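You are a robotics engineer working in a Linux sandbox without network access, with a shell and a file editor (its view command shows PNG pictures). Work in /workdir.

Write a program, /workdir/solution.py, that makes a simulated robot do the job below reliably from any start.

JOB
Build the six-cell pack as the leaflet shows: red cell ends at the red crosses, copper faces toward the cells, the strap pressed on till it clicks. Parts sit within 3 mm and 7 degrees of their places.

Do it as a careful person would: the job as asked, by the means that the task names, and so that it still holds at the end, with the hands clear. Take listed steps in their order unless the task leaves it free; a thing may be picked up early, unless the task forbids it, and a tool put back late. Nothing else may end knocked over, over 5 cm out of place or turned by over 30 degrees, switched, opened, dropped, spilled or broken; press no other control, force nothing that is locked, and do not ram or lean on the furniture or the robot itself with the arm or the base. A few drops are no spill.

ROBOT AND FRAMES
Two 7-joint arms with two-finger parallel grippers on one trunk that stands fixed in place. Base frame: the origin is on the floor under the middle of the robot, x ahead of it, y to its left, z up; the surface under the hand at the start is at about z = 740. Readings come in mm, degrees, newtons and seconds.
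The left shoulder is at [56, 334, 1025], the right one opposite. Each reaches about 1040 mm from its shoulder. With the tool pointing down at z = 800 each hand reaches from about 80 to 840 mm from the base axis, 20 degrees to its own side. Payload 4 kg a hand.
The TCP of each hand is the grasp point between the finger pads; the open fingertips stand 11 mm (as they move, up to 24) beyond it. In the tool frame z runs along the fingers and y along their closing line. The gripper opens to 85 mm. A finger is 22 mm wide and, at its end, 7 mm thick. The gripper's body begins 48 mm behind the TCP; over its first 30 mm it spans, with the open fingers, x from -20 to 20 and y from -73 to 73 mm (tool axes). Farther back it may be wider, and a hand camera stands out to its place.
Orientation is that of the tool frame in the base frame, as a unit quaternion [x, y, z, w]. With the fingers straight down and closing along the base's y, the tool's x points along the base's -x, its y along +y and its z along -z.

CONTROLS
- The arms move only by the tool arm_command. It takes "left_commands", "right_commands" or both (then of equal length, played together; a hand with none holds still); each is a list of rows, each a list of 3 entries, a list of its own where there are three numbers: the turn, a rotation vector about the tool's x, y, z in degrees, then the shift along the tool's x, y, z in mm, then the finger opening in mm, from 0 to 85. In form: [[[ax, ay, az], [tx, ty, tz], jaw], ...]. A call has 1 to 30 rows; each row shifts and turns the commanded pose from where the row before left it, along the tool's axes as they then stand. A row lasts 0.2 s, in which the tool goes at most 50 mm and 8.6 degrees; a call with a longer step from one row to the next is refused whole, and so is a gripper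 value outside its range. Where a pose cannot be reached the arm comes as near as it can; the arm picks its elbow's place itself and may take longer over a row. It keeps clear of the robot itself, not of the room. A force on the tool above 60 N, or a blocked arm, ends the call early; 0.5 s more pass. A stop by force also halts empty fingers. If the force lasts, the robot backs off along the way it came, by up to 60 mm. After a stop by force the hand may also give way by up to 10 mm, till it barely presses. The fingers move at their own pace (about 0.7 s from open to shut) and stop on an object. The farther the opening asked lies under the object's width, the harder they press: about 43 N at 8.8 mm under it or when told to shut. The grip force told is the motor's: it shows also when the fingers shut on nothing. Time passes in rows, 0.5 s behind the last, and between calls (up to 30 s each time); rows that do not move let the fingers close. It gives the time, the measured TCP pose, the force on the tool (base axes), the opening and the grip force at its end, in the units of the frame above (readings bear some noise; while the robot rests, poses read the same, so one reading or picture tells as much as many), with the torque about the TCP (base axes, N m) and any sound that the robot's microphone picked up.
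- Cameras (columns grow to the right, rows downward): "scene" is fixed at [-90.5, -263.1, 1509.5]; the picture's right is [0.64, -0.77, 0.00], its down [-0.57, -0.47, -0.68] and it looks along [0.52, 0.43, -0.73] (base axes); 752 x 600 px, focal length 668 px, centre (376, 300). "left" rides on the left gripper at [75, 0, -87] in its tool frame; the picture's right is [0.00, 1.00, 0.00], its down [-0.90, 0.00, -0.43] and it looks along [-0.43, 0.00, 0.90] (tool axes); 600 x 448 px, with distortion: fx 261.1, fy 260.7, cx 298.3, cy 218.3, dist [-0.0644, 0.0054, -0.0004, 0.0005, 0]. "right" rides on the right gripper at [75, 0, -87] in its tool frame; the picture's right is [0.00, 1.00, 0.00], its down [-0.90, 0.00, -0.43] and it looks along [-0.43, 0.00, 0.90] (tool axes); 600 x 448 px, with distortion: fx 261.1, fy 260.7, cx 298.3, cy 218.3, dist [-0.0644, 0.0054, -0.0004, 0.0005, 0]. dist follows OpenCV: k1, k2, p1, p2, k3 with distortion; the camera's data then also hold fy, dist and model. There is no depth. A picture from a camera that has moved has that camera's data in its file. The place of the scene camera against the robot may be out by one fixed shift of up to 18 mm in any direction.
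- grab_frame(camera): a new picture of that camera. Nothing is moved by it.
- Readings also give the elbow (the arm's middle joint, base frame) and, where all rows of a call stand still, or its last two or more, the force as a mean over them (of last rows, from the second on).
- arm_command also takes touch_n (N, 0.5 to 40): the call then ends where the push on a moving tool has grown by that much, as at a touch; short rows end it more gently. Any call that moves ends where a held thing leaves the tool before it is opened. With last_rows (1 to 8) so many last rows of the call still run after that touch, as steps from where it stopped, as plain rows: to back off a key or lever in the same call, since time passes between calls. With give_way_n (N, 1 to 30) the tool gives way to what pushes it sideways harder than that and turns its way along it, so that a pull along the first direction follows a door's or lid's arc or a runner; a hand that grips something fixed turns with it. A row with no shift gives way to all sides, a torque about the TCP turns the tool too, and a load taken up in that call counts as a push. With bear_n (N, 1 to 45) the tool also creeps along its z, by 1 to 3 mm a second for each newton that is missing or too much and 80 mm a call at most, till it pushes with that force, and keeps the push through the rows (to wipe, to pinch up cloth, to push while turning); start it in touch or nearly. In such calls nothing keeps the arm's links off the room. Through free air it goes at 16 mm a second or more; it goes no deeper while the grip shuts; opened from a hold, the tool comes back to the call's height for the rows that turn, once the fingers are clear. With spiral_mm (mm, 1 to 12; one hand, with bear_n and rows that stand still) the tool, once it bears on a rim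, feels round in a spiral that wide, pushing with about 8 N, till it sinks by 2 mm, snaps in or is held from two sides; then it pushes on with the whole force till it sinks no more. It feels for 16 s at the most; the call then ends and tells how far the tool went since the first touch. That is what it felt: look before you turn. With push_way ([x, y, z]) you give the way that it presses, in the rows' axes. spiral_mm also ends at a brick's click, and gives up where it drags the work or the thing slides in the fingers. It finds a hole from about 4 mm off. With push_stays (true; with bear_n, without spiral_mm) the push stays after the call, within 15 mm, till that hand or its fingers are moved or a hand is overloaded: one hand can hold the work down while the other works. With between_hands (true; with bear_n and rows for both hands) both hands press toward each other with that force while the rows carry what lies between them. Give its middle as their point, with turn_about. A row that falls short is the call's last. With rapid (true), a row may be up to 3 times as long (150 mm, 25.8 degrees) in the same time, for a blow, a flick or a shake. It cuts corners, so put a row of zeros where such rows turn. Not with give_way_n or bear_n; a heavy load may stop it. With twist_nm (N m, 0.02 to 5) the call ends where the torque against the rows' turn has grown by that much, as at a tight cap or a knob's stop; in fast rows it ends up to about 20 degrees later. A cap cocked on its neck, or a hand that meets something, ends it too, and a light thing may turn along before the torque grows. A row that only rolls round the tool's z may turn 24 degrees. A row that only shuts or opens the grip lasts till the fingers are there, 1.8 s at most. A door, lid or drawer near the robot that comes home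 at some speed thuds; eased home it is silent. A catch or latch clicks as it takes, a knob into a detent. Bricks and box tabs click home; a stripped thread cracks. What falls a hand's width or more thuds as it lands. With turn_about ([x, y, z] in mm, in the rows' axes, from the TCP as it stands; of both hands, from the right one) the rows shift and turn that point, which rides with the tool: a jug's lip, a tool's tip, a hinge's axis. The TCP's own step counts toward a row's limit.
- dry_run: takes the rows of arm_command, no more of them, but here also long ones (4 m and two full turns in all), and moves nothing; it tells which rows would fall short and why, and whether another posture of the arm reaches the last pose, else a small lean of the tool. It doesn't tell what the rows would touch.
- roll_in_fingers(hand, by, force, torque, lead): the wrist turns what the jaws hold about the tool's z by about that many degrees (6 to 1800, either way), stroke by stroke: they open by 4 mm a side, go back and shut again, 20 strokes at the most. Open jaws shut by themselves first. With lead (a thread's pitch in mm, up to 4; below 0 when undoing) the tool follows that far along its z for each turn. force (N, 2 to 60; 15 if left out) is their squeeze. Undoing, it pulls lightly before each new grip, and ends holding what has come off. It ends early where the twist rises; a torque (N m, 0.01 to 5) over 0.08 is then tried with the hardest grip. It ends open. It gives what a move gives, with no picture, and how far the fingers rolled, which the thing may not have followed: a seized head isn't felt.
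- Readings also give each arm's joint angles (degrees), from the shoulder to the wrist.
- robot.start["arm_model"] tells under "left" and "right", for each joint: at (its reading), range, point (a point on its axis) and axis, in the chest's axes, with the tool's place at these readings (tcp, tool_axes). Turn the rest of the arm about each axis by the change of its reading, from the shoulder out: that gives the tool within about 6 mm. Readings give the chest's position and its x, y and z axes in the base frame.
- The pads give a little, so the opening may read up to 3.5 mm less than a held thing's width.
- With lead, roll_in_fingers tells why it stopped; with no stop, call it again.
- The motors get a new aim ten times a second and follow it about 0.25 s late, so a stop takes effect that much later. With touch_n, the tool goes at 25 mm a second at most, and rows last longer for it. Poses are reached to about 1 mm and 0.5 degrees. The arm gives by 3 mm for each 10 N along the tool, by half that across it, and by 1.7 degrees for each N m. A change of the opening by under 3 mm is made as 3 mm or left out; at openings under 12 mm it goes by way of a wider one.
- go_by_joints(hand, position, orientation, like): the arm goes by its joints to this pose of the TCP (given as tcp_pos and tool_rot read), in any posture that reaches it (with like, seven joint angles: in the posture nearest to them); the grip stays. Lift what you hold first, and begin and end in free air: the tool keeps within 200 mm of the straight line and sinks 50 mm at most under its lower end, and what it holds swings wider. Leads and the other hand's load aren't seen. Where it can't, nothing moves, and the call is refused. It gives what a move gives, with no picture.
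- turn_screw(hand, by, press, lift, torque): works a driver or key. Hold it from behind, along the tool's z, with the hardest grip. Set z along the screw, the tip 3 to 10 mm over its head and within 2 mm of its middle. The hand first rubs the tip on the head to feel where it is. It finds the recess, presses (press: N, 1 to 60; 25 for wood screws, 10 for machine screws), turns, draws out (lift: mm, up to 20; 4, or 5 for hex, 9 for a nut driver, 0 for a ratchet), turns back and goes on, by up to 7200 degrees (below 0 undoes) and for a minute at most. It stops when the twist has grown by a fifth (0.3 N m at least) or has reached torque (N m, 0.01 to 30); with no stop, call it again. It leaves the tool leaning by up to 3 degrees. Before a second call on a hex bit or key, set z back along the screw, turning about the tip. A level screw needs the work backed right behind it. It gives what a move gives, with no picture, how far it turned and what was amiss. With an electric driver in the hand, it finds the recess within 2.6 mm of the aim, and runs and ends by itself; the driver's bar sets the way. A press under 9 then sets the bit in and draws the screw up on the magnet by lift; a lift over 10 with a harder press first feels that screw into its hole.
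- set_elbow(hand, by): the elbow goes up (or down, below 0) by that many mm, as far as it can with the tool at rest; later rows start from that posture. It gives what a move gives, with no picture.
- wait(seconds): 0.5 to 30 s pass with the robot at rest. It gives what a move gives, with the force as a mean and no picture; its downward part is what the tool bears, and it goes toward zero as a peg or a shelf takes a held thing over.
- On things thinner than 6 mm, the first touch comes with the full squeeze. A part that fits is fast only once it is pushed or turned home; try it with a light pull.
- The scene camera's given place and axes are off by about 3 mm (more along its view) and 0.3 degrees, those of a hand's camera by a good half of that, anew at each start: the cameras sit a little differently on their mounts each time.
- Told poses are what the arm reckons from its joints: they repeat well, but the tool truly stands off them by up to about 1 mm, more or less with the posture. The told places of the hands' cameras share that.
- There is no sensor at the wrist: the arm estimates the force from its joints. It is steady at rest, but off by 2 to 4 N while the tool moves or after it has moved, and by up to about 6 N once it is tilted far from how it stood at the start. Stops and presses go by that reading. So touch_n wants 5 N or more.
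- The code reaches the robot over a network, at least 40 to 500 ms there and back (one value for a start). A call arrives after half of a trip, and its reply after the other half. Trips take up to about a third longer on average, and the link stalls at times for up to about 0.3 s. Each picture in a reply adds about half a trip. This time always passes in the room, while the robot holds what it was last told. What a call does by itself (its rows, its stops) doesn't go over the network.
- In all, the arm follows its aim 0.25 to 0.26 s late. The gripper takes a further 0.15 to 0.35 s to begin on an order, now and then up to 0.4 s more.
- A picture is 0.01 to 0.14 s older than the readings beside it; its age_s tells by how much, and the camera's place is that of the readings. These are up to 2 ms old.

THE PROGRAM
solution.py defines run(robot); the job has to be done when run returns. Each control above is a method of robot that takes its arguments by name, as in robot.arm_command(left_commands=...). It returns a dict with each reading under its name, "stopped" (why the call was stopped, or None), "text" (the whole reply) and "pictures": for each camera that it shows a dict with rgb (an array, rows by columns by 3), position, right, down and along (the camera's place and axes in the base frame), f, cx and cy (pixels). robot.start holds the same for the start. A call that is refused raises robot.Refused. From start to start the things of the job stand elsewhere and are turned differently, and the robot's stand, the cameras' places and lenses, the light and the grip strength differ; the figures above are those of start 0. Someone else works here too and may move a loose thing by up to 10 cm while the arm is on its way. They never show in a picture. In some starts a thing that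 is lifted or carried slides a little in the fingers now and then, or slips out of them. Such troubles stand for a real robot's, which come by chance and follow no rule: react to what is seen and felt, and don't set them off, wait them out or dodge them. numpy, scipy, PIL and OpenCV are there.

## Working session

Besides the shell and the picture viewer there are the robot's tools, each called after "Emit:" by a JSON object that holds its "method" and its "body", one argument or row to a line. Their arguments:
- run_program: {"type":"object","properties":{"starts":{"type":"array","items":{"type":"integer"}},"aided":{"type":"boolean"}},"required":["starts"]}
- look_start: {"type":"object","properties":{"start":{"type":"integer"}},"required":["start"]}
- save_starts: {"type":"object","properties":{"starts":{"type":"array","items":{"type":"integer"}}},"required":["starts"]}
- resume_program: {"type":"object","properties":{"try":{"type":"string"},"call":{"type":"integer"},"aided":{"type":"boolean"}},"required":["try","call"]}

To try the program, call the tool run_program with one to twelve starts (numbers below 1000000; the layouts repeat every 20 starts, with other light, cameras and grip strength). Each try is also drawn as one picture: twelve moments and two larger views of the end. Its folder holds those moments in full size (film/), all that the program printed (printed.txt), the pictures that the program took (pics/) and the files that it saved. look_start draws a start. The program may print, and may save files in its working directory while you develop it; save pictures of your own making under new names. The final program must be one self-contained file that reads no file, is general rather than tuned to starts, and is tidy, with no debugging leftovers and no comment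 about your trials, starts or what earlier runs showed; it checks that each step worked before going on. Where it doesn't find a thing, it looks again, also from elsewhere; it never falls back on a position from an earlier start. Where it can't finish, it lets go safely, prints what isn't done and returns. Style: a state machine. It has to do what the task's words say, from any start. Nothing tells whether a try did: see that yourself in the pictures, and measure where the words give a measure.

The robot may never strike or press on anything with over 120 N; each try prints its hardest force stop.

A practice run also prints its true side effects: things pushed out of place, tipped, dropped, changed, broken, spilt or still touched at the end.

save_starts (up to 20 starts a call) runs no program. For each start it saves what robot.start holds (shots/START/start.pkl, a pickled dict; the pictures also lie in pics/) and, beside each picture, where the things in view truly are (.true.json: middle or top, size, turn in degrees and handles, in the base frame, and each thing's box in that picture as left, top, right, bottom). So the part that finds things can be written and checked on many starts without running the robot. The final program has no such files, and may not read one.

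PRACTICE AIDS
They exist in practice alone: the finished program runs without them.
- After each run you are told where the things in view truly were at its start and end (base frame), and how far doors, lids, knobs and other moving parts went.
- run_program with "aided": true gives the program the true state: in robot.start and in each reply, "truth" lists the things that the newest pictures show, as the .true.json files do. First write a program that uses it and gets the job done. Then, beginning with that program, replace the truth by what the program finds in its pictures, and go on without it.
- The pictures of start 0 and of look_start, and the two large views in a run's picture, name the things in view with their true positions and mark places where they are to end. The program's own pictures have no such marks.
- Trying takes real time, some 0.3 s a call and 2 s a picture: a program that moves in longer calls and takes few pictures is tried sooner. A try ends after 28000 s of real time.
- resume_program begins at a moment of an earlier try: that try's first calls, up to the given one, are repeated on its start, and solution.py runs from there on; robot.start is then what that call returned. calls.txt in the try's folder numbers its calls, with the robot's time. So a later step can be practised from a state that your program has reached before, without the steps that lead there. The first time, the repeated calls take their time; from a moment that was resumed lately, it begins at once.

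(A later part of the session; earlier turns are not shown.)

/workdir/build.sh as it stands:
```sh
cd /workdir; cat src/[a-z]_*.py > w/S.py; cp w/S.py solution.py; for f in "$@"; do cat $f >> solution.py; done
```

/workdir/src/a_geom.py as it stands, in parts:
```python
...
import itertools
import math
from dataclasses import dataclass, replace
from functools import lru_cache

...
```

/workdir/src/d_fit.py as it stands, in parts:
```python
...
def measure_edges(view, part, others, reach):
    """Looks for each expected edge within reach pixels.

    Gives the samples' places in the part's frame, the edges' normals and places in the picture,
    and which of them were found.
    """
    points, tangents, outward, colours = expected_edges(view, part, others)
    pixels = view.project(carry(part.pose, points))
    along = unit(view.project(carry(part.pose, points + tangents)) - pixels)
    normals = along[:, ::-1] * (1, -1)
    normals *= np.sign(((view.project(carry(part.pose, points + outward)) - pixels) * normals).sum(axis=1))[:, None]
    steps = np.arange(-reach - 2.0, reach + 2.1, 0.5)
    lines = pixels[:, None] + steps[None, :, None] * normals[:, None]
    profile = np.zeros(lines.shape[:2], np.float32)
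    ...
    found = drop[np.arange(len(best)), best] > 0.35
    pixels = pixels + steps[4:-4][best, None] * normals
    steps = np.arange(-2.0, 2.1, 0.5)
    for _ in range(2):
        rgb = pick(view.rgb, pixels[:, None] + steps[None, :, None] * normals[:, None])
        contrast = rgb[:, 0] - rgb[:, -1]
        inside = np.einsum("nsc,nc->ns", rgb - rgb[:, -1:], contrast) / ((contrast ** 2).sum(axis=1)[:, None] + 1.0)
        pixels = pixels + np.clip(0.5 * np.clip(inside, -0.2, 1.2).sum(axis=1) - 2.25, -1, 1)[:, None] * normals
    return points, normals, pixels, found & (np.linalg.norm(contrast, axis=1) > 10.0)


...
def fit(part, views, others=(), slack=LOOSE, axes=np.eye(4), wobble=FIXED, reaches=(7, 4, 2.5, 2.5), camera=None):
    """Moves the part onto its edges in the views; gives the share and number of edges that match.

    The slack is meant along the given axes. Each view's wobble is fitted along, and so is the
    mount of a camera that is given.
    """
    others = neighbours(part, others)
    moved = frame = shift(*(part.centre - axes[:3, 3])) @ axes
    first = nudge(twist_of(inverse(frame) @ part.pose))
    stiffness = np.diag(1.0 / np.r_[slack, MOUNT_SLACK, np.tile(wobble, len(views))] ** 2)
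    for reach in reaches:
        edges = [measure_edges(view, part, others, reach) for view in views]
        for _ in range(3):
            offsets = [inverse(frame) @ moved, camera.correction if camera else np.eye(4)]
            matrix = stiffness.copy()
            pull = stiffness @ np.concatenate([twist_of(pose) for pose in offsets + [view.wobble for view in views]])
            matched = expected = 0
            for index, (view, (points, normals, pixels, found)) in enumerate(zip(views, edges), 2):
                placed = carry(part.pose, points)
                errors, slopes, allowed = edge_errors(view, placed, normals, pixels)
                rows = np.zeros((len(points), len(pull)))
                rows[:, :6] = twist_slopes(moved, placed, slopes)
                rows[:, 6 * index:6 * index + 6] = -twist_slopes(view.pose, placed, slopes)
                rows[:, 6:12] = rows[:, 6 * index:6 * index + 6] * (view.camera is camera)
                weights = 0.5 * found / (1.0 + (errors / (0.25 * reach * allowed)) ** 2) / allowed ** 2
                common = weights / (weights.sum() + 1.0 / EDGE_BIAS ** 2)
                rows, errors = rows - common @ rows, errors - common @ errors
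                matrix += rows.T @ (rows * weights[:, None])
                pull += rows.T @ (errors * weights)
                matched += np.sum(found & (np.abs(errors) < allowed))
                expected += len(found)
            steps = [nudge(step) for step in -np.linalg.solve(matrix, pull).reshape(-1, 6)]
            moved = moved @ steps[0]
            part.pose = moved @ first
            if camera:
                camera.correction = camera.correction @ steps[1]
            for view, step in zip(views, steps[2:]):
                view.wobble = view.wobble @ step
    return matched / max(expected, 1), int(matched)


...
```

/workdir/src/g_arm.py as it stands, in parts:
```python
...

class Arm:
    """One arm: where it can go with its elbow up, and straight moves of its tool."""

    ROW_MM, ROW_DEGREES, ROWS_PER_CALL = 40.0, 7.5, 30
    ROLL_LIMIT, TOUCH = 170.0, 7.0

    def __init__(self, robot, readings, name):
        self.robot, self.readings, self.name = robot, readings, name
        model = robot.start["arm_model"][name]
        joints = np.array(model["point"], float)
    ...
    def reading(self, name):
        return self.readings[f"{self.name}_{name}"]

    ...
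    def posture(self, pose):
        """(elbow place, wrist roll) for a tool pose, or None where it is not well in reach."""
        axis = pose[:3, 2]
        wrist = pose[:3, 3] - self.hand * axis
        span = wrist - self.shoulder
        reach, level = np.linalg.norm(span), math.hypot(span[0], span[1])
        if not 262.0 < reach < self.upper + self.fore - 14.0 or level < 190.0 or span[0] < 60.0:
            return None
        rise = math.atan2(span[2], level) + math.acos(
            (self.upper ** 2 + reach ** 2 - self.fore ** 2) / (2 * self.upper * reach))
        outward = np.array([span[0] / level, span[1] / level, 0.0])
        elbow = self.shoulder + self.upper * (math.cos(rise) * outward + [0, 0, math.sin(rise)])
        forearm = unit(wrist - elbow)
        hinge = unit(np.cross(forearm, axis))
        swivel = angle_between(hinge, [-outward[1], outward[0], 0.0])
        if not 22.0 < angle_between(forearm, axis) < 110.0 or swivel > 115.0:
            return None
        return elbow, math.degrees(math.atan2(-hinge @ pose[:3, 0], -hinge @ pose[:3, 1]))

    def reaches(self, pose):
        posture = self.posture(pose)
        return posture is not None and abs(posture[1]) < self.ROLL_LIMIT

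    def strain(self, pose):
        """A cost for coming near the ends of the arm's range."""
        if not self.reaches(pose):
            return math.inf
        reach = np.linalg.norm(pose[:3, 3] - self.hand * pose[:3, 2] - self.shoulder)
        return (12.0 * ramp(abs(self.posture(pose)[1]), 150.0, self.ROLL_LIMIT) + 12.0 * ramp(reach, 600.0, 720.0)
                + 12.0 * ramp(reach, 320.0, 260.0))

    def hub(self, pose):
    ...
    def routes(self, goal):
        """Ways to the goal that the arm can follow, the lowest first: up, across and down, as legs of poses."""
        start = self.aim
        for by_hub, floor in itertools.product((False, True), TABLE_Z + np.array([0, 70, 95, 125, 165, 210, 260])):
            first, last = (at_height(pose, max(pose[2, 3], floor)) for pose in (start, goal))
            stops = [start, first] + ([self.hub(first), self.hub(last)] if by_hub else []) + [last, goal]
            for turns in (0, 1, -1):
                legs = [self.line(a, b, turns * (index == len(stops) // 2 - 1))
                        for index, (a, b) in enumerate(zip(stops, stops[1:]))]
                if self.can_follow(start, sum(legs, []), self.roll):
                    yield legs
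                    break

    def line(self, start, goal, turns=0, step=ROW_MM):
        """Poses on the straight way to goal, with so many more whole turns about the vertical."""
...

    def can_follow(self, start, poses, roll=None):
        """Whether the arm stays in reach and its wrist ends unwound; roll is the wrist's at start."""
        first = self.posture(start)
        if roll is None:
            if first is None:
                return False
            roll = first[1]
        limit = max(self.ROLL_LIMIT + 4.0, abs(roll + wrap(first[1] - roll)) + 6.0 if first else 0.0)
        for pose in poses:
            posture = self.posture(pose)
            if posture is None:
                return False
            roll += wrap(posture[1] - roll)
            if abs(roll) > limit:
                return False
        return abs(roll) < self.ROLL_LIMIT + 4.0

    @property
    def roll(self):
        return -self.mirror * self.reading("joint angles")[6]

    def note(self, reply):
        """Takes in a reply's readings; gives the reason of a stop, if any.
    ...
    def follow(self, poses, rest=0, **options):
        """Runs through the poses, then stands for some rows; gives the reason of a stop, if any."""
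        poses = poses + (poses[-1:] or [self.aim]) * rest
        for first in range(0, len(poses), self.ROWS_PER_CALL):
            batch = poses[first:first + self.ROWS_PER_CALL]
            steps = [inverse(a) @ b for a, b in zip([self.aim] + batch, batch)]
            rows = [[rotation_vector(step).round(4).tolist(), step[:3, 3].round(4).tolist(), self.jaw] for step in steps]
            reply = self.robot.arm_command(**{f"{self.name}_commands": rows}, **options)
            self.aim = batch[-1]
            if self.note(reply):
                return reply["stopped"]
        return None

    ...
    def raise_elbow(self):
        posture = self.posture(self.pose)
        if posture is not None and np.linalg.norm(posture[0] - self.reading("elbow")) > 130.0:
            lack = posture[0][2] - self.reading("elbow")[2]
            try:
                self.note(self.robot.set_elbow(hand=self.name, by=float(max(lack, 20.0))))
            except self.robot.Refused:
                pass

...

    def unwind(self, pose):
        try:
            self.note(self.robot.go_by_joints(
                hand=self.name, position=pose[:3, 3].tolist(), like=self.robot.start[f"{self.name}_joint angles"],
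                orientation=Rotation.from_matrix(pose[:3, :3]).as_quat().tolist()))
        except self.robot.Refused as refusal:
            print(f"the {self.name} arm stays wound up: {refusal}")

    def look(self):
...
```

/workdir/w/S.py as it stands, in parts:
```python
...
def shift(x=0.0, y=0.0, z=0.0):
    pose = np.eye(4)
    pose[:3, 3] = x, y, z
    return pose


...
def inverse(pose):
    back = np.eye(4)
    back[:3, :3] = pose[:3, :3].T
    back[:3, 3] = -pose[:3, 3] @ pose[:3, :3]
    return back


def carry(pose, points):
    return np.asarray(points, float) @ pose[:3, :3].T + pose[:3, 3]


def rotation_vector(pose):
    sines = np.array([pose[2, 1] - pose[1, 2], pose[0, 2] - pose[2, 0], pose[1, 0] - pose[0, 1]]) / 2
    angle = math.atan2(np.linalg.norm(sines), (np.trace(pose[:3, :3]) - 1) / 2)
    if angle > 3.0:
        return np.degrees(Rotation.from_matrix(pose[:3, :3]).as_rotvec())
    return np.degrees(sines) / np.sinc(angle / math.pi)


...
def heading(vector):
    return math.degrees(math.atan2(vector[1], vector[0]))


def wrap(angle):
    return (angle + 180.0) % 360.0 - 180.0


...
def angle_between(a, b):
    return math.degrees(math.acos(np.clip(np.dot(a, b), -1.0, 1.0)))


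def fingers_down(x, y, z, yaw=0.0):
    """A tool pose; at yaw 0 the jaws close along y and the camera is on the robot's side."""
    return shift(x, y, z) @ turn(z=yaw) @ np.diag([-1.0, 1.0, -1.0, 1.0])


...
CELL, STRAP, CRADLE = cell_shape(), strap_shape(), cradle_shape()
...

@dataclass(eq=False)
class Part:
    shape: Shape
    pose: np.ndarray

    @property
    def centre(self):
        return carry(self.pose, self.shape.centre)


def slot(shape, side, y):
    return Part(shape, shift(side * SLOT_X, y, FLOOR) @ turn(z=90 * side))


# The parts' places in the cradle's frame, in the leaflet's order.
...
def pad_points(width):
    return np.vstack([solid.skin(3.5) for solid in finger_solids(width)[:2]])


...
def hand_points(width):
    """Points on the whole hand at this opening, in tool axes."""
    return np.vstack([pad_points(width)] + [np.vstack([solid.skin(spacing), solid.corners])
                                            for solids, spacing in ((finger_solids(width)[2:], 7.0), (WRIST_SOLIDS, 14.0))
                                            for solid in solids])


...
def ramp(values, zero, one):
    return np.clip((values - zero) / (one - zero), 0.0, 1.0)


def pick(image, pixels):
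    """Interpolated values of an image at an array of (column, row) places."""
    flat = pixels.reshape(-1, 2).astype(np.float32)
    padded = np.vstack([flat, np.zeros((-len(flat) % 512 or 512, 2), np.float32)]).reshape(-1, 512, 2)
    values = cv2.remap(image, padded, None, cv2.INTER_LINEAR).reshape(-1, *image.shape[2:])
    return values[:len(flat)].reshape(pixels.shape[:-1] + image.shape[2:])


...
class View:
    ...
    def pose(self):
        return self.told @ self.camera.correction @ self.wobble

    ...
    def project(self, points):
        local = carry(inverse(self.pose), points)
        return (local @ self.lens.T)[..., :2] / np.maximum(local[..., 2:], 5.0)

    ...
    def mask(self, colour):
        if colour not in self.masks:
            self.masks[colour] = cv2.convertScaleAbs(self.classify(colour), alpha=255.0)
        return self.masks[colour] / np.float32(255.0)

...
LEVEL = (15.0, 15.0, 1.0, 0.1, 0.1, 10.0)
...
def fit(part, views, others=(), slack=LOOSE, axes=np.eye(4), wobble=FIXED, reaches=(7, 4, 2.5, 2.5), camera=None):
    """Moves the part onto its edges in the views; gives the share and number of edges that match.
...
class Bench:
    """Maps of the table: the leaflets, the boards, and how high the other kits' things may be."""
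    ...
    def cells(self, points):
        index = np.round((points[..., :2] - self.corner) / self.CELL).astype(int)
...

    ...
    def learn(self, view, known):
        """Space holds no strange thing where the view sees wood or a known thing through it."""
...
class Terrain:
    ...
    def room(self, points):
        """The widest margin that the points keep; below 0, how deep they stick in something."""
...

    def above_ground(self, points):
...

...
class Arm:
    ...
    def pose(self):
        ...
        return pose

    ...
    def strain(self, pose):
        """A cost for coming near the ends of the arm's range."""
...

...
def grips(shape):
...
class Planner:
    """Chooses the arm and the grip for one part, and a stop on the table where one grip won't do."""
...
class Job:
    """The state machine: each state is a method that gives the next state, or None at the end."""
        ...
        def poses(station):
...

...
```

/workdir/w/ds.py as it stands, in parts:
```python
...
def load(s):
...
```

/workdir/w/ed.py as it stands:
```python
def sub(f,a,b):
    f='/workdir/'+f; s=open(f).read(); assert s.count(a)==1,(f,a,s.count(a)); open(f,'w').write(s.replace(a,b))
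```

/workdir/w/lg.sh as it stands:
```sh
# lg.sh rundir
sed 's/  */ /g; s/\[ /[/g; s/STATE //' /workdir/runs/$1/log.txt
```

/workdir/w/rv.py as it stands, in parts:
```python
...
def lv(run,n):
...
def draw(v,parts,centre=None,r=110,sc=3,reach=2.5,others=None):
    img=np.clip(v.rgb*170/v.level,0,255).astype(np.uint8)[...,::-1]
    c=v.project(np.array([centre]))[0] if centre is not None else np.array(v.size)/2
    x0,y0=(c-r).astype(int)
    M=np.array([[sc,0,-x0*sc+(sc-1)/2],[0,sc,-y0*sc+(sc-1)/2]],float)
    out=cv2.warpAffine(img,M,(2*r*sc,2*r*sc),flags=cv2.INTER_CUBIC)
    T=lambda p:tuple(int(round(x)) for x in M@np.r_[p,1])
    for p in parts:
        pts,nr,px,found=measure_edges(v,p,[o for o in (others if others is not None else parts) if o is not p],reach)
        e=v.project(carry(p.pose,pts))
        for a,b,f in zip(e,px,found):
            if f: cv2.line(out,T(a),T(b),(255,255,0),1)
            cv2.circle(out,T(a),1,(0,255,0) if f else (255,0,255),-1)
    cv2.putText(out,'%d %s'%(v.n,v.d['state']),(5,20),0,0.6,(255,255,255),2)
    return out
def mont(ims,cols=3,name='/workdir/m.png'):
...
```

View /workdir/m.png

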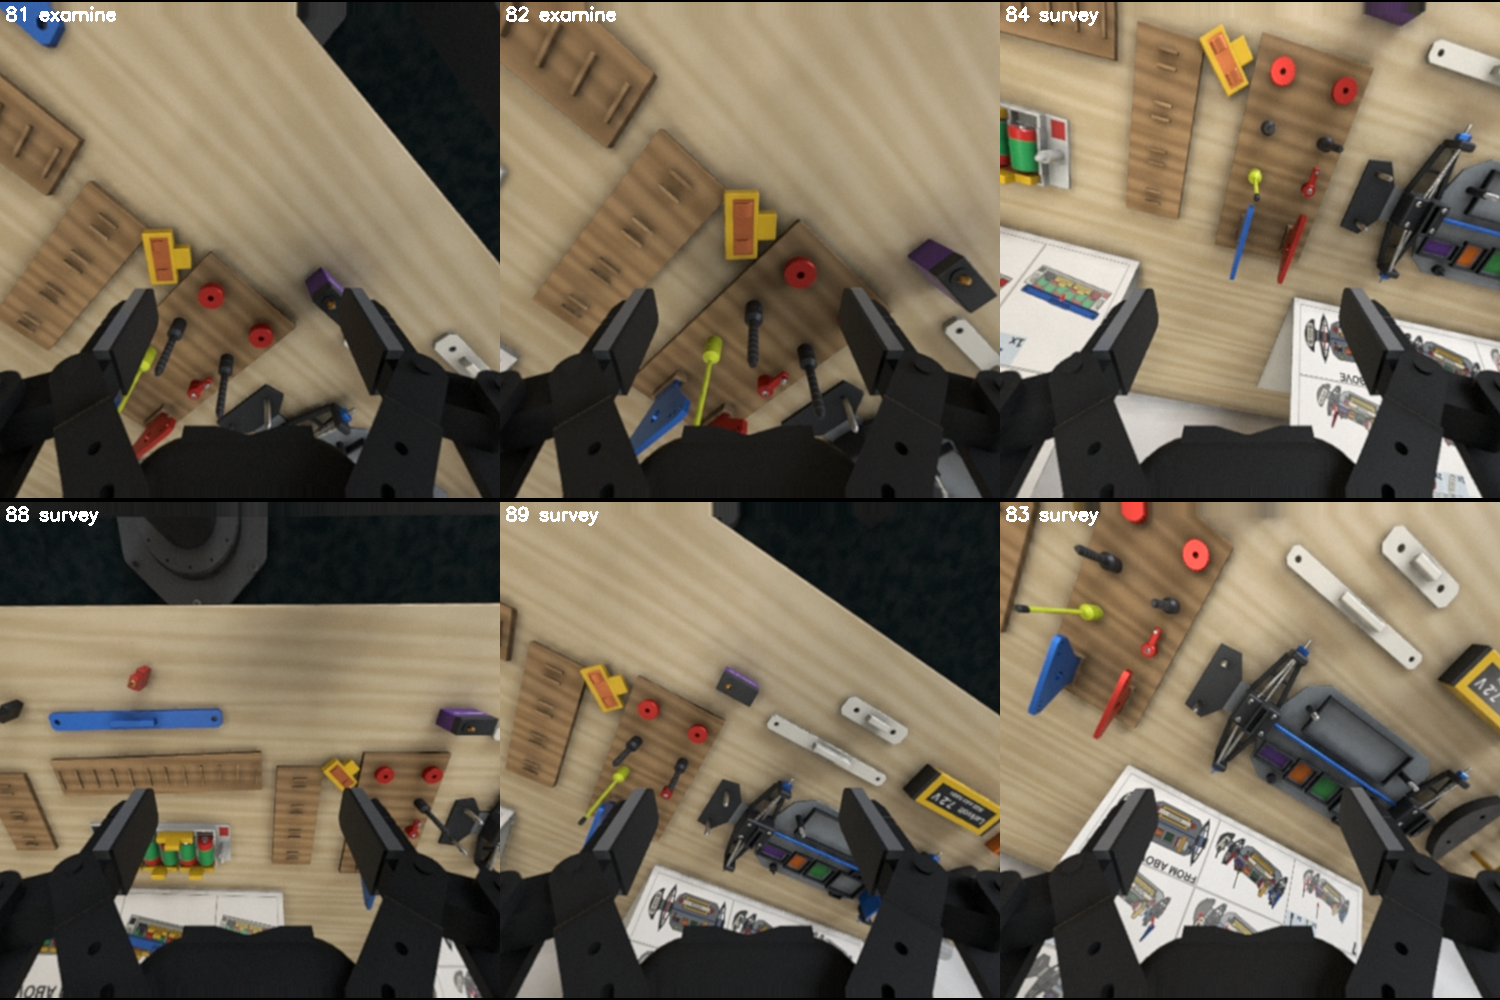

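```bash
cd /workdir/w; ls; cat > pl.py <<'E'
"""python pl.py run first last partview: planner debugging"""
import sys
from rv import *
import types
run=sys.argv[1]; a,b,n=map(int,sys.argv[2:5])
views=[lv(run,k) for k in range(a,b+1)]
last=lv(run,n)
st=pickle.load(open('/workdir/shots/%d/start.pkl'%(int(run.split('start')[1])%20),'rb'))
robot=types.SimpleNamespace(start=st)
j=Job(robot); j.bench=Bench(views); j.pack=Part(CRADLE,last.d['pack']); j.filled=last.filled; j.loose=last.loose
for v in views+[last]: j.bench.learn(v,j.known)
part=min(j.loose,key=lambda p:np.linalg.norm(p.centre-last.part.centre))
if __name__=='__main__':
    print(part.shape.name,part.centre,rotation_vector(part.pose))
    pl=Planner(j,part); T=pl.terrain
    for i,grip in enumerate(grips(part.shape)):
        tool=part.pose@grip.tool
        if tool[2,2]>-0.42: continue
        sunk=0.8-T.above_ground(carry(tool,pad_points(grip.width))); tool=shift(z=max(sunk,0))@tool
        hand=carry(tool,hand_points(grip.opening))
        print(i,'tilt %.0f sunk %.1f'%(angle_between(tool[:3,2],[0,0,-1]),sunk),'strain',[round(a.strain(tool)+a.strain(shift(z=55)@tool),1) for a in j.arms],'room',T.room(hand),T.room(carry(tool,pad_points(grip.width))),'above %.1f'%T.above_ground(hand[len(pad_points(grip.opening)):]))
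    img=np.dstack([np.clip(T.things*3,0,255),T.ground*15,0*T.ground]).astype(np.uint8)
    for p in carry(part.pose,part.shape.core): img[j.bench.cells(p)][2]=255
    cv2.imwrite('/workdir/m.png',cv2.resize(img[::-1,::-1],None,fx=3,fy=3,interpolation=cv2.INTER_NEAREST))
E
cd ..; bash build.sh; cd w; python pl.py 017_start48 83 96 82
```

```text
S.py
bias.py
cal0.npy
calib0.py
cam.py
collect.py
dev.py
ds.py
ed.py
ins.py
lay.py
lg.sh
lib0.py
lint.py
m.png
m2.png
mem.py
mont.py
o1.py
rv.py
scenes0.png
scenes1.png
scenes2.png
scenes3.png
scenes4.png
t1.py
t2.py
t3.py
t4.py
t5.py
t6.py
t7.py
t8.py
x1.py
x1b.py
x2.py
x3.py
link [441.28449882 291.02939831 751.11440785] [  36.12190724 -103.82058363  -97.0221618 ]
4 tilt 57 sunk 1.0 strain [inf, np.float64(inf)] room -22.72788217008076 -9.259023390123275 above 11.4
5 tilt 57 sunk 1.0 strain [inf, np.float64(17.3)] room -76.46691505070817 -9.259023390123275 above -11.5
6 tilt 37 sunk 4.6 strain [inf, np.float64(20.7)] room -9.24018094254302 3.0 above 27.3
7 tilt 37 sunk 4.6 strain [inf, np.float64(9.6)] room -26.577301172328475 3.0 above 27.3
8 tilt 5 sunk 5.0 strain [inf, np.float64(0.0)] room -21.01107057663819 12.0 above 36.8
9 tilt 5 sunk 5.0 strain [inf, np.float64(0.0)] room -21.01107057663819 12.0 above 36.8
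10 tilt 5 sunk 3.7 strain [inf, np.float64(0.0)] room 3.0 6.0 above 36.2
11 tilt 5 sunk 3.7 strain [inf, np.float64(0.0)] room 3.0 6.0 above 36.2
12 tilt 5 sunk 4.3 strain [inf, np.float64(0.0)] room -24.43944405025354 0.0 above 34.7
13 tilt 5 sunk 4.3 strain [inf, np.float64(0.0)] room -24.43944405025354 0.0 above 34.7
```

View /workdir/m.png

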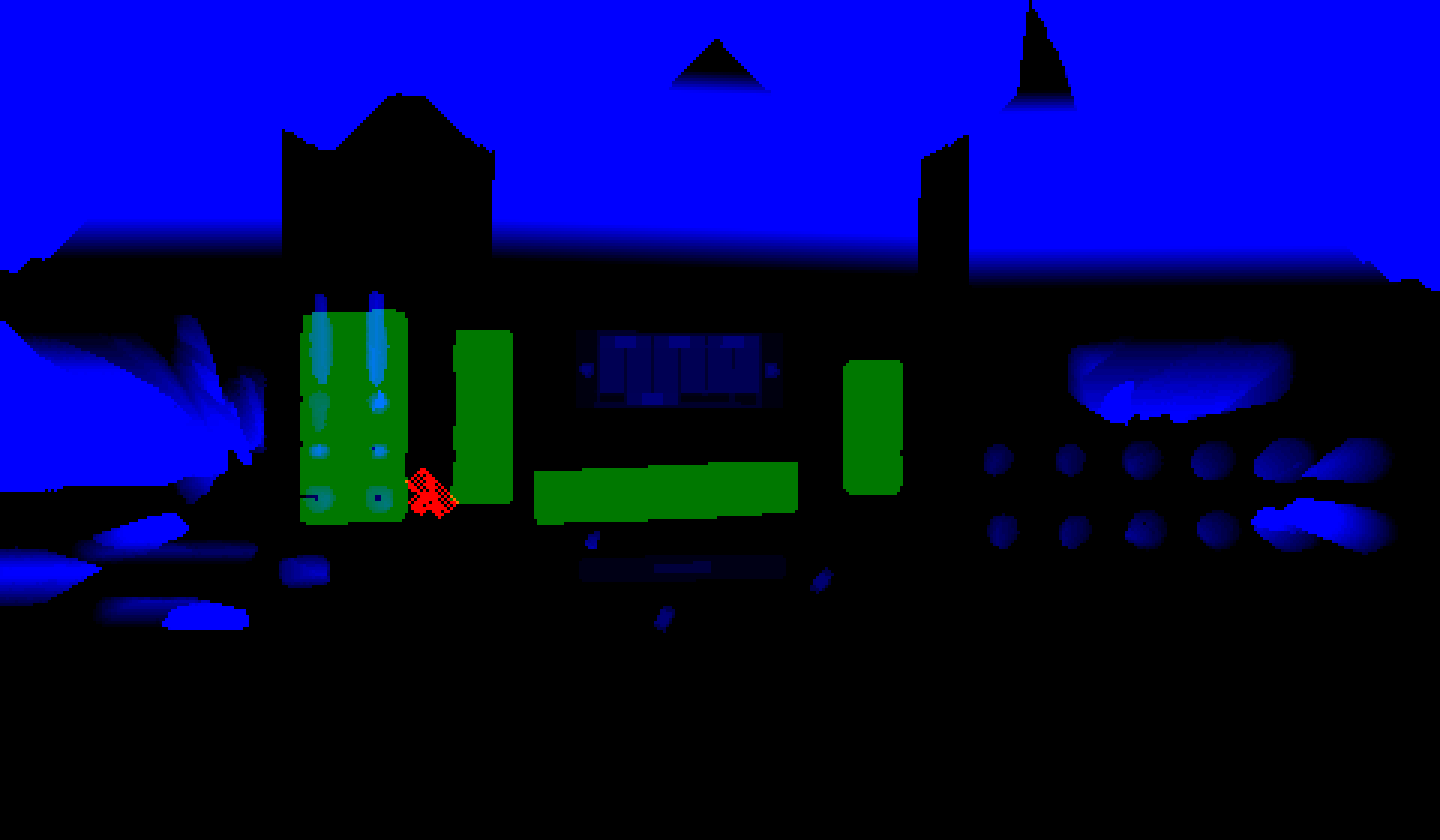

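```bash
cd /workdir/w; bash lg.sh 017_start47 | grep -A3 "] verify" | grep -v "truth\|verify\|--" | tail -14 | cut -c1-150; bash lg.sh 017_start47 | awk -F'[][]' '$2+0>1040 && $2+0<1200' | grep -v "view\|truth" | cut -c1-170 | head -40
```

```text
[489.7] view 58 left [590. 94. 855.] yaw 0 q 4 54 132
[489.7] fit cradle 1 0.92 321 at [562.2 39.7 759.4] d [0.6 0.1 0.3] [0. -0. -0.1]
[597.6] view 65 left [590. -14. 852.] yaw 0 q 21 57 133
[597.6] fit cradle 1 0.92 299 at [562.9 39. 759.6] d [1. -0.7 0.3] [0. -0. 0.1]
[701.5] view 72 left [534. 66. 856.] yaw 0 q 20 43 140
[701.5] fit cradle 1 0.57 98 at [563.1 39. 759.2] d [0.7 -0. -0.2] [-0. 0. -0.1]
[900.9] view 89 right [535. 12. 853.] yaw 1 q 26 49 135
[900.9] fit cradle 1 0.46 78 at [563.4 39.2 759.4] d [0.1 0.1 -0.3] [-0. 0. -0.]
[949.6] view 93 right [535. -28. 853.] yaw 1 q 22 46 137
[949.6] fit cradle 1 0.52 97 at [564.3 39.1 759.6] d [1. 0. 0.3] [0. 0. 0.2]
[996.5] view 97 right [535. 106. 852.] yaw 0 q 36 57 130
[996.5] fit cradle 1 0.44 78 at [565.4 38.6 759.5] d [0.9 -0.4 0.2] [-0. 0. 0.1]
[1061.9] view 105 right [565. 39. 837.] yaw 0 q 25 57 132
[1061.9] fit cradle 1 0.42 63 at [567. 40.3 759.5] d [1.9 1.5 0.2] [-0. 0. -0.1]
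[1040.8] held strap True first 0.88 129 best 0.88 of 1 at [593.3 38.7 800.9] dtool [0.5 -0.2 -0. ] [0. -1. 0.1]
[1040.8] fit cradle 1 0.85 264 at [565.1 38.8 759.3] d [0.1 0.1 -0.1] [-0. 0. -0.1]
[1042.5] insert
[1042.5] stopped: touch [] w 52.1 F [-0.8, -1.1, -1.3]
[1047.0] feel off [-0.3 0. 6.6] Fz -1 w 52.1
[1047.0] press
[1047.0] stopped: None ['heard: snap'] w 52.1 F [-7.0, -6.1, 25.4]
[1052.2] release
[1059.6] verify
[1061.9] fit cradle 1 0.42 63 at [567. 40.3 759.5] d [1.9 1.5 0.2] [-0. 0. -0.1]
[1061.9] search
[1071.5] fit cradle 3 0.48 339 at [567.5 40.4 759.4] d [2.4 1.6 0.1] [0. 0. -0.3]
[1071.5] find strap []
[1071.5] survey
[1123.0] find_cradle
[1123.0] find cradle [('0.78', [788, 475, 762]), ('0.45', [567, 40, 762]), ('0.37', [756, -287, 763])]
[1123.0] locate
[1123.0] find strap [('0.88', [573, 39, 759])]
[1123.0] loose [('str', [573, 39, 759])] pack [787.79 475.27 740. 0.02 -0.02 -89.81]
[1123.0] choose
[1123.0] inspect
[1123.0] recover
[1137.6] survey
[1186.3] find_cradle
[1186.3] find cradle [('0.48', [567, 41, 762])]
[1186.3] locate
[1186.3] find strap []
[1186.3] find strap []
[1186.3] loose [] pack [566.59 40.57 740. 0.03 -0.03 0.3 ]
[1186.3] choose
[1186.3] inspect
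```

```bash
cd /workdir/w; cat > t9.py <<'E'
from rv import *
ims=[]
for n in (89,97,105,65):
    v=lv('017_start47',n)
    p=Part(CRADLE,v.pack.pose.copy()); seated=[Part(s.shape,p.pose@s.pose) for s in v.filled]
    print(fit(p,[v],seated,LEVEL))
    im=draw(v,[p],p.centre,170,2,others=seated)
    ims.append(im[170:-170])
    g=v.mask('grey'); v2=copy.copy(v); v2.rgb=np.dstack([g]*3)*v.level*1.4
    ims.append(draw(v2,[],p.centre,170,2)[170:-170])
    b,w,gd=v.tints
    pts=carry(p.pose,[(-36,-95,5),(0,100,5),(30,95,5),(35.6,0,14.6),(-35.6,0,14.6),(-36.8,0,8),(36.8,0,8),(60,0,0),(-60,0,0)])
    print(np.round([pick(t,v.project(pts)) for t in (b,w,gd)],2))
mont(ims,2)
E
python t9.py
```

```text
(np.float64(0.45614035087719296), 78)
[[0.71 0.76 1.15 0.63 0.61 0.59 0.44 1.13 0.76]
 [0.04 0.07 0.01 0.24 0.05 0.07 0.37 0.19 0.12]
 [0.09 0.11 0.05 0.61 0.09 0.14 0.46 0.55 0.2 ]]
(np.float64(0.4406779661016949), 78)
[[1.04 0.72 0.96 0.6  0.67 0.64 0.44 1.05 0.83]
 [0.03 0.05 0.03 0.24 0.05 0.08 0.33 0.11 0.11]
 [0.06 0.11 0.07 0.6  0.1  0.13 0.46 0.18 0.19]]
(np.float64(0.39751552795031053), 64)
[[ 0.97  0.56  1.14  0.24  0.7   0.7   0.21  0.87  0.92]
 [ 0.02 -0.05 -0.01  0.25  0.05  0.07  0.3   0.22  0.1 ]
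 [ 0.06 -0.21  0.02  0.55  0.08  0.15  0.52  0.54  0.19]]
(np.float64(0.861671469740634), 299)
[[1.09 0.46 1.08 0.73 1.06 0.98 0.65 0.88 0.99]
 [0.03 0.02 0.02 0.23 0.03 0.05 0.23 0.11 0.1 ]
 [0.07 0.13 0.07 0.57 0.07 0.11 0.57 0.2  0.19]]
```

View /workdir/m.png

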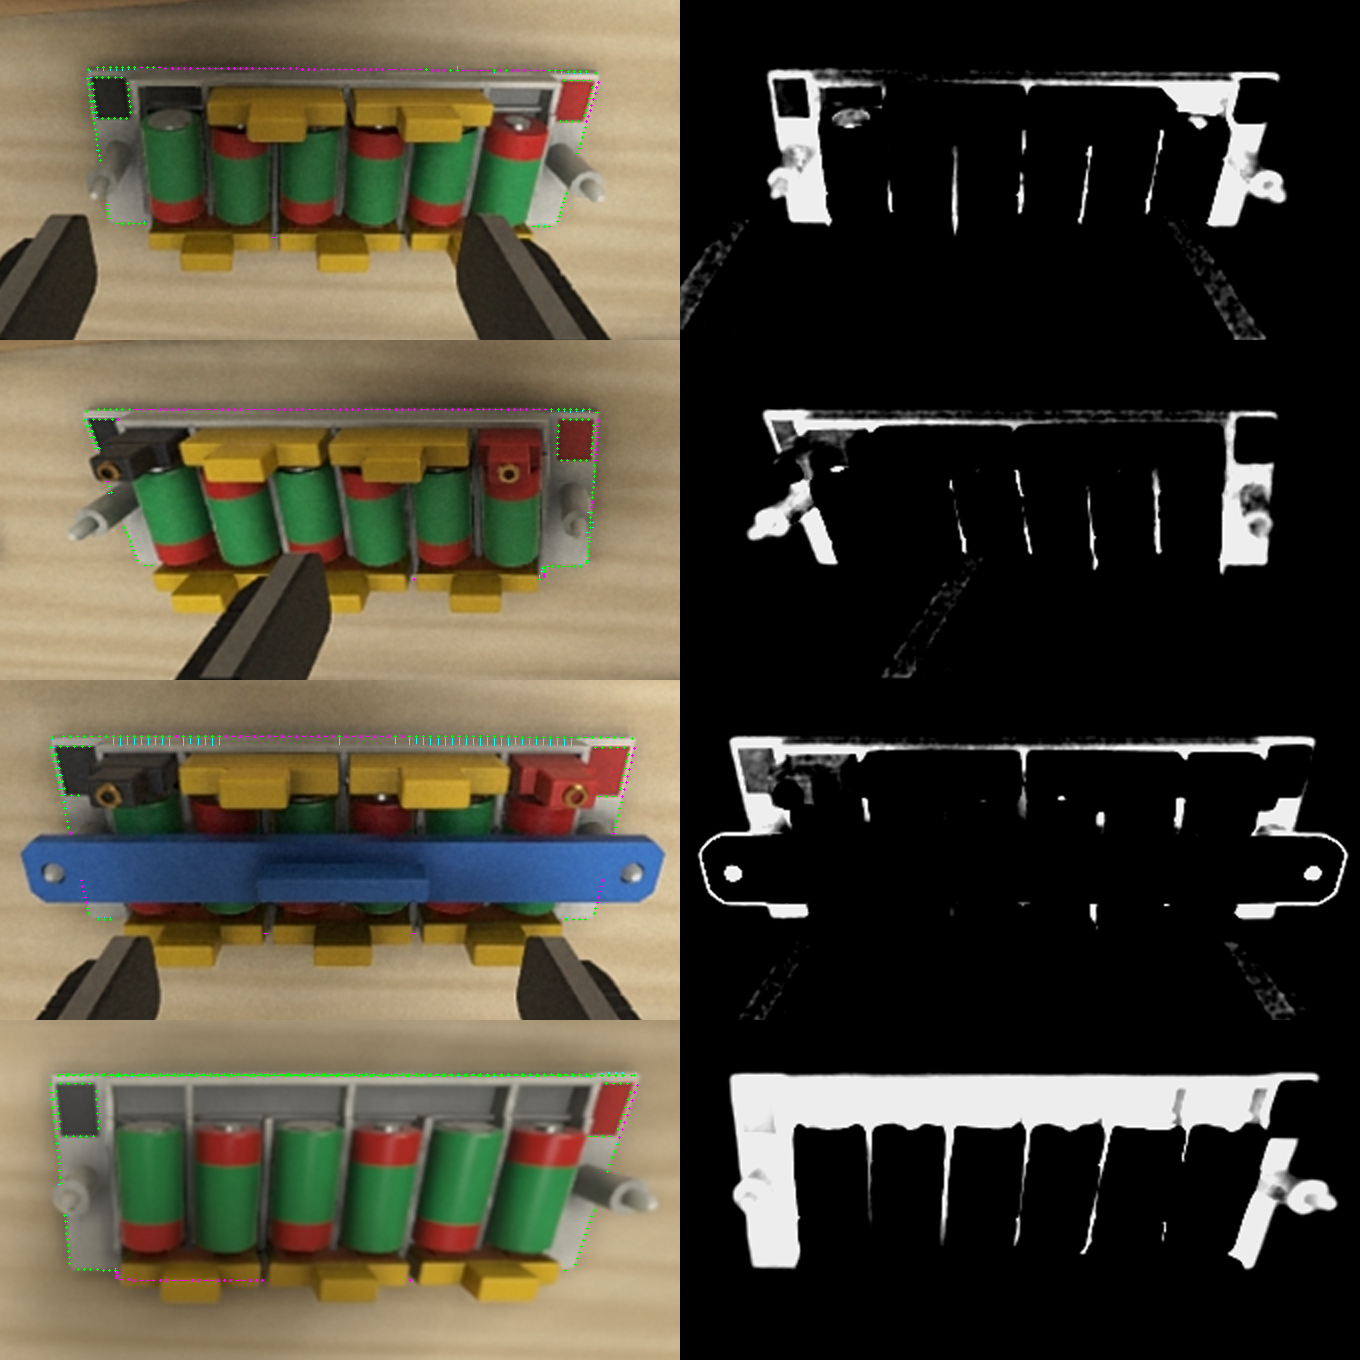

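```bash
cd /workdir/w; python - <<'E'
from ed import sub
sub('src/d_fit.py','''    and which of them were found.
    """''','''    which of them were found, and their colours.
    """''')
sub('src/d_fit.py','''found & (np.linalg.norm(contrast, axis=1) > 10.0)
''','''found & (np.linalg.norm(contrast, axis=1) > 10.0), colours
''')
sub('src/d_fit.py','''            matched = expected = 0
            for index, (view, (points, normals, pixels, found)) in''','''            matched, expected = Counter(), Counter()
            for index, (view, (points, normals, pixels, found, colours)) in''')
sub('src/d_fit.py','''                matched += np.sum(found & (np.abs(errors) < allowed))
                expected += len(found)
''','''                matched.update(colours[found & (np.abs(errors) < allowed)].tolist())
                expected.update(colours.tolist())
''')
sub('src/d_fit.py','''    return matched / max(expected, 1), int(matched)
''','''    say = {colour: min(count, 40 * len(views)) for colour, count in expected.items()}
    share = sum(say[colour] * matched[colour] / expected[colour] for colour in say) / max(sum(say.values()), 1)
    return share, sum(matched.values())
''')
sub('src/d_fit.py','''mount of a camera that is given.
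''','''mount of a camera that is given. In the share, no one colour's edges outweigh the others'.
''')
sub('src/a_geom.py','''import math
''','''import math
from collections import Counter
''')
E
sed -i 's/pts,nr,px,found=measure_edges/pts,nr,px,found,_=measure_edges/' rv.py; cd ..; bash build.sh; cd w; cat > t9.py <<'E'
from rv import *
import glob, sys
from multiprocessing import Pool
def one(run):
    out=[]
    for f in sorted(glob.glob('/workdir/runs/%s/v*.pkl'%run)):
        d=pickle.load(open(f,'rb'))
        if d['state'] not in('aim','verify'): continue
        n=int(f[-7:-4]); v=lv(run,n); res=[]
        for off in ((0,0),(0,14),(0,-26.8),(0,50),(12,5),(-30,30)):
            pose=v.pack.pose@shift(*off)
            p=Part(CRADLE,pose); others=[Part(s.shape,pose@s.pose) for s in v.filled]
            if d['state']=='verify' and v.part is not None: others.append(Part(v.part.shape,shift(*(pose-v.pack.pose)[:3,3])@v.part.pose))
            elif v.held: others.append(v.held)
            s,c=fit(p,[v],others,LEVEL)
            back=np.linalg.norm(p.pose[:2,3]-v.pack.pose[:2,3])<4
            res.append((s,c) if off==(0,0) or not back else (0,0))
        out.append((run,n,d['state'],len(v.filled),res))
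    return out
runs=[r.split('/')[-1] for r in sorted(glob.glob('/workdir/runs/017_*'))]
with Pool(3) as P: R=sum(P.map(one,runs),[])
S=np.array([[x[0] for x in r[4]] for r in R]); C=np.array([[x[1] for x in r[4]] for r in R])
print(len(R)); print(np.percentile(S,[0,2,10,50,90,98,100],axis=0).round(2)); print(np.percentile(C,[0,2,10,50,90,100],axis=0).round())
for i in np.argsort(S[:,0])[:8]: print(R[i][:4],S[i].round(2),C[i])
for i in np.argsort(-S[:,1:].max(1))[:8]: print(R[i][:4],S[i].round(2),C[i])
E
nproc; time python t9.py
```

```text
2
181
[[0.58 0.11 0.09 0.09 0.   0.  ]
 [0.63 0.14 0.1  0.14 0.   0.  ]
 [0.88 0.18 0.18 0.24 0.   0.  ]
 [0.95 0.37 0.32 0.35 0.1  0.02]
 [0.98 0.54 0.44 0.49 0.19 0.11]
 [1.   0.58 0.7  0.62 0.32 0.18]
 [1.   0.68 0.77 0.67 0.69 0.29]]
[[ 64.  29.  16.  16.   0.   0.]
 [ 98.  40.  36.  35.   0.   0.]
 [151.  69.  57.  62.   0.   0.]
 [263. 129. 116. 126.  29.   5.]
 [356. 285. 263. 233.  54.  30.]
 [431. 345. 332. 269. 150.  66.]]
('017_start47', 105, 'verify', 13) [0.58 0.18 0.27 0.12 0.18 0.  ] [64 29 22 16 17  0]
('017_start47', 93, 'verify', 11) [0.61 0.14 0.14 0.22 0.44 0.  ] [ 97  33  31  47 104   0]
('017_start47', 97, 'verify', 12) [0.61 0.16 0.2  0.1  0.   0.  ] [78 31 16 21  0  0]
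('017_start43', 69, 'verify', 8) [0.62 0.17 0.2  0.13 0.13 0.08] [128  58  54  41  28   9]
('017_start47', 89, 'verify', 10) [0.64 0.26 0.19 0.09 0.42 0.05] [78 44 40 20 94  4]
('017_start48', 62, 'verify', 8) [0.7  0.24 0.28 0.24 0.16 0.03] [151  84  85  90  35   7]
('017_start47', 72, 'verify', 9) [0.72 0.16 0.09 0.14 0.   0.  ] [98 31 20 37  0  2]
('017_start50', 92, 'verify', 13) [0.78 0.25 0.3  0.23 0.31 0.  ] [109  55  54  32  34   0]
('017_start43', 54, 'aim', 5) [1.   0.59 0.77 0.37 0.03 0.07] [115  93 103  70   5  11]
('017_start50', 49, 'aim', 5) [1.   0.57 0.76 0.38 0.02 0.04] [122  98 107  81   4   6]
('017_start58', 49, 'aim', 5) [1.   0.57 0.76 0.36 0.02 0.03] [120  96 106  71   4   4]
('017_start52', 49, 'aim', 5) [1.   0.57 0.7  0.35 0.04 0.06] [115  92  96  68   7  13]
('017_start47', 49, 'aim', 5) [1.   0.57 0.69 0.43 0.   0.11] [118  94  98  81   0  11]
('017_start42', 68, 'aim', 5) [0.99 0.57 0.69 0.36 0.02 0.04] [116  93  98  70   4   6]
('017_start48', 49, 'aim', 5) [1.   0.55 0.69 0.38 0.01 0.04] [119  94  99  75   1   5]
('017_start48', 66, 'verify', 9) [0.93 0.36 0.33 0.28 0.69 0.02] [151  83  76  73 150   2]
real	1m13.304s
user	2m19.184s
sys	0m0.778s
```

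```bash
cd /workdir/w; python - <<'E'
from ed import sub
A='src/g_arm.py'
sub(A,'''        """(elbow place, wrist roll) for a tool pose, or None where it is not well in reach."""
        axis = pose[:3, 2]
        wrist = pose[:3, 3] - self.hand * axis
        span = wrist - self.shoulder
        reach, level = np.linalg.norm(span), math.hypot(span[0], span[1])
        if not 262.0 < reach < self.upper + self.fore - 14.0 or level < 190.0 or span[0] < 60.0:
            return None
''','''        """The arm's posture for a tool pose, or None where that is not well in reach."""
        axis = pose[:3, 2]
        wrist = pose[:3, 3] - self.hand * axis
        span = wrist - self.shoulder
        reach, level = np.linalg.norm(span), math.hypot(span[0], span[1])
        nearness = [nearing(reach, 600.0, self.upper + self.fore - 14.0), nearing(reach, 320.0, 262.0),
                    nearing(level, 220.0, 190.0), nearing(span[0], 100.0, 60.0),
                    nearing(-self.side * heading(span), 56.0, 70.0)]
        if max(nearness) >= 1.0:
            return None
''')
sub(A,'''        swivel = angle_between(hinge, [-outward[1], outward[0], 0.0])
        if not 22.0 < angle_between(forearm, axis) < 110.0 or swivel > 115.0:
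            return None
        return elbow, math.degrees(math.atan2(-hinge @ pose[:3, 0], -hinge @ pose[:3, 1]))

    def reaches(self, pose):
        posture = self.posture(pose)
        return posture is not None and abs(posture[1]) < self.ROLL_LIMIT

    def strain(self, pose):
        """A cost for coming near the ends of the arm's range."""
        if not self.reaches(pose):
            return math.inf
        reach = np.linalg.norm(pose[:3, 3] - self.hand * pose[:3, 2] - self.shoulder)
        return (12.0 * ramp(abs(self.posture(pose)[1]), 150.0, self.ROLL_LIMIT) + 12.0 * ramp(reach, 600.0, 720.0)
                + 12.0 * ramp(reach, 320.0, 260.0))
''','''        bend, swivel = angle_between(forearm, axis), angle_between(hinge, [-outward[1], outward[0], 0.0])
        nearness += [nearing(bend, 36.0, 22.0), nearing(bend, 98.0, 110.0), nearing(swivel, 95.0, 115.0)]
        if max(nearness) >= 1.0:
            return None
        return Posture(elbow, math.degrees(math.atan2(-hinge @ pose[:3, 0], -hinge @ pose[:3, 1])), sum(nearness))

    def strain(self, pose):
        """A cost for coming near the ends of the arm's range."""
        posture = self.posture(pose)
        if posture is None or abs(posture.roll) >= self.ROLL_LIMIT:
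            return math.inf
        return 12.0 * (posture.strain + nearing(abs(posture.roll), 150.0, self.ROLL_LIMIT))

    def reaches(self, pose):
        return self.strain(pose) < math.inf
''')
sub(A,'''class Arm:
''','''@dataclass
class Posture:
    elbow: np.ndarray
    roll: float             # of the wrist
    strain: float


def nearing(value, easy, limit):
    """0 on the easy side, growing to 1 at the limit."""
    return max(0.0, (value - easy) / (limit - easy))


class Arm:
''')
sub(A,'''    def can_follow(self, start, poses, roll=None):
        """Whether the arm stays in reach and its wrist ends unwound; roll is the wrist's at start."""
        first = self.posture(start)
        if roll is None:
            if first is None:
                return False
            roll = first[1]
        limit = max(self.ROLL_LIMIT + 4.0, abs(roll + wrap(first[1] - roll)) + 6.0 if first else 0.0)
        for pose in poses:
            posture = self.posture(pose)
            if posture is None:
                return False
            roll += wrap(posture[1] - roll)
            if abs(roll) > limit:
                return False
        return abs(roll) < self.ROLL_LIMIT + 4.0

    @property
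    def roll(self):
        return -self.mirror * self.reading("joint angles")[6]
''','''    def can_follow(self, poses):
        """Whether the arm, once in its range, stays there along these poses, and its wrist ends unwound."""
        postures = list(itertools.dropwhile(lambda posture: posture is None, map(self.posture, [self.aim] + poses)))
        if not postures or any(posture is None for posture in postures):
            return False
        rolls = np.abs(np.unwrap([-self.mirror * self.reading("joint angles")[6]]
                                 + [posture.roll for posture in postures], period=360.0)[1:])
        return rolls[-1] < self.ROLL_LIMIT + 4.0 and rolls.max() < max(self.ROLL_LIMIT + 4.0, rolls[0] + 6.0)

    def rows(self, poses):
        steps = [inverse(a) @ b for a, b in zip([self.aim] + poses, poses)]
        return {f"{self.name}_commands": [
            [rotation_vector(step).round(4).tolist(), step[:3, 3].round(4).tolist(), self.jaw] for step in steps]}

    def is_free(self, poses):
        """Whether a dry run finds these poses in reach, and clear of the robot itself."""
        stride = math.ceil(len(poses) / self.ROWS_PER_CALL)
        return "every row is in reach" in self.robot.dry_run(**self.rows(poses[::-stride][::-1]))["text"]
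''')
sub(A,'''        start = self.aim
        for by_hub''','''        start = self.aim
        for by_hub''')
sub(A,'if self.can_follow(start, sum(legs, []), self.roll):','if self.can_follow(sum(legs, [])):')
sub(A,'''            steps = [inverse(a) @ b for a, b in zip([self.aim] + batch, batch)]
            rows = [[rotation_vector(step).round(4).tolist(), step[:3, 3].round(4).tolist(), self.jaw] for step in steps]
            reply = self.robot.arm_command(**{f"{self.name}_commands": rows}, **options)
''','''            reply = self.robot.arm_command(**self.rows(batch), **options)
''')
sub(A,'''np.linalg.norm(posture[0] - self.reading("elbow")) > 130.0:
            lack = posture[0][2] -''','''np.linalg.norm(posture.elbow - self.reading("elbow")) > 130.0:
            lack = posture.elbow[2] -''')
sub(A,'''    def unwind(self, pose):
        try:
            self.note(self.robot.go_by_joints(
                hand=self.name, position=pose[:3, 3].tolist(), like=self.robot.start[f"{self.name}_joint angles"],
                orientation=Rotation.from_matrix(pose[:3, :3]).as_quat().tolist()))
''','''    def unwind(self, pose):
        """Takes the same tool pose with the elbow up and the shoulder forward."""
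        swing, roll = heading(pose[:3, 3] - self.shoulder), self.posture(pose).roll
        like = [float(self.mirror * swing), 20.0, 0.0, 85.0, 0.0, 75.0, float(-self.mirror * roll)]
        try:
            self.note(self.robot.go_by_joints(hand=self.name, position=pose[:3, 3].tolist(), like=like,
                                              orientation=Rotation.from_matrix(pose[:3, :3]).as_quat().tolist()))
''')
E
cd ..; cat > w/x3.py <<'E'
def run(robot):
    j = Job(robot); r, l = j.arms; j.parked.add(l)
    def show(tag):
        p = r.posture(r.pose)
        print(tag, r.reading('joint angles'), 'elbow', r.reading('elbow'), 'model', p, r.pose[:3,3].round(), r.pose[:3,2].round(2), j.readings['clock'])
    show('start'); print(r.mirror, l.mirror)
    print(robot.dry_run(**r.rows(r.line(r.aim, shift(z=139) @ r.aim))))
    goal = shift(349,196,910) @ fingers_down(-10,-85,0)
    for legs in r.routes(goal):
        print([leg[-1][:3,3].round().tolist() for leg in legs], r.is_free(sum(legs, [])))
    far = fingers_down(420, -560, 1010, -65)
    for legs in r.routes(far):
        print(len(sum(legs, [])), r.is_free(sum(legs, [])), end='; ')
    print(robot.dry_run(**r.rows([fingers_down(1200,0,900)])))
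E
bash build.sh w/x3.py
```

```text
(no output)
```

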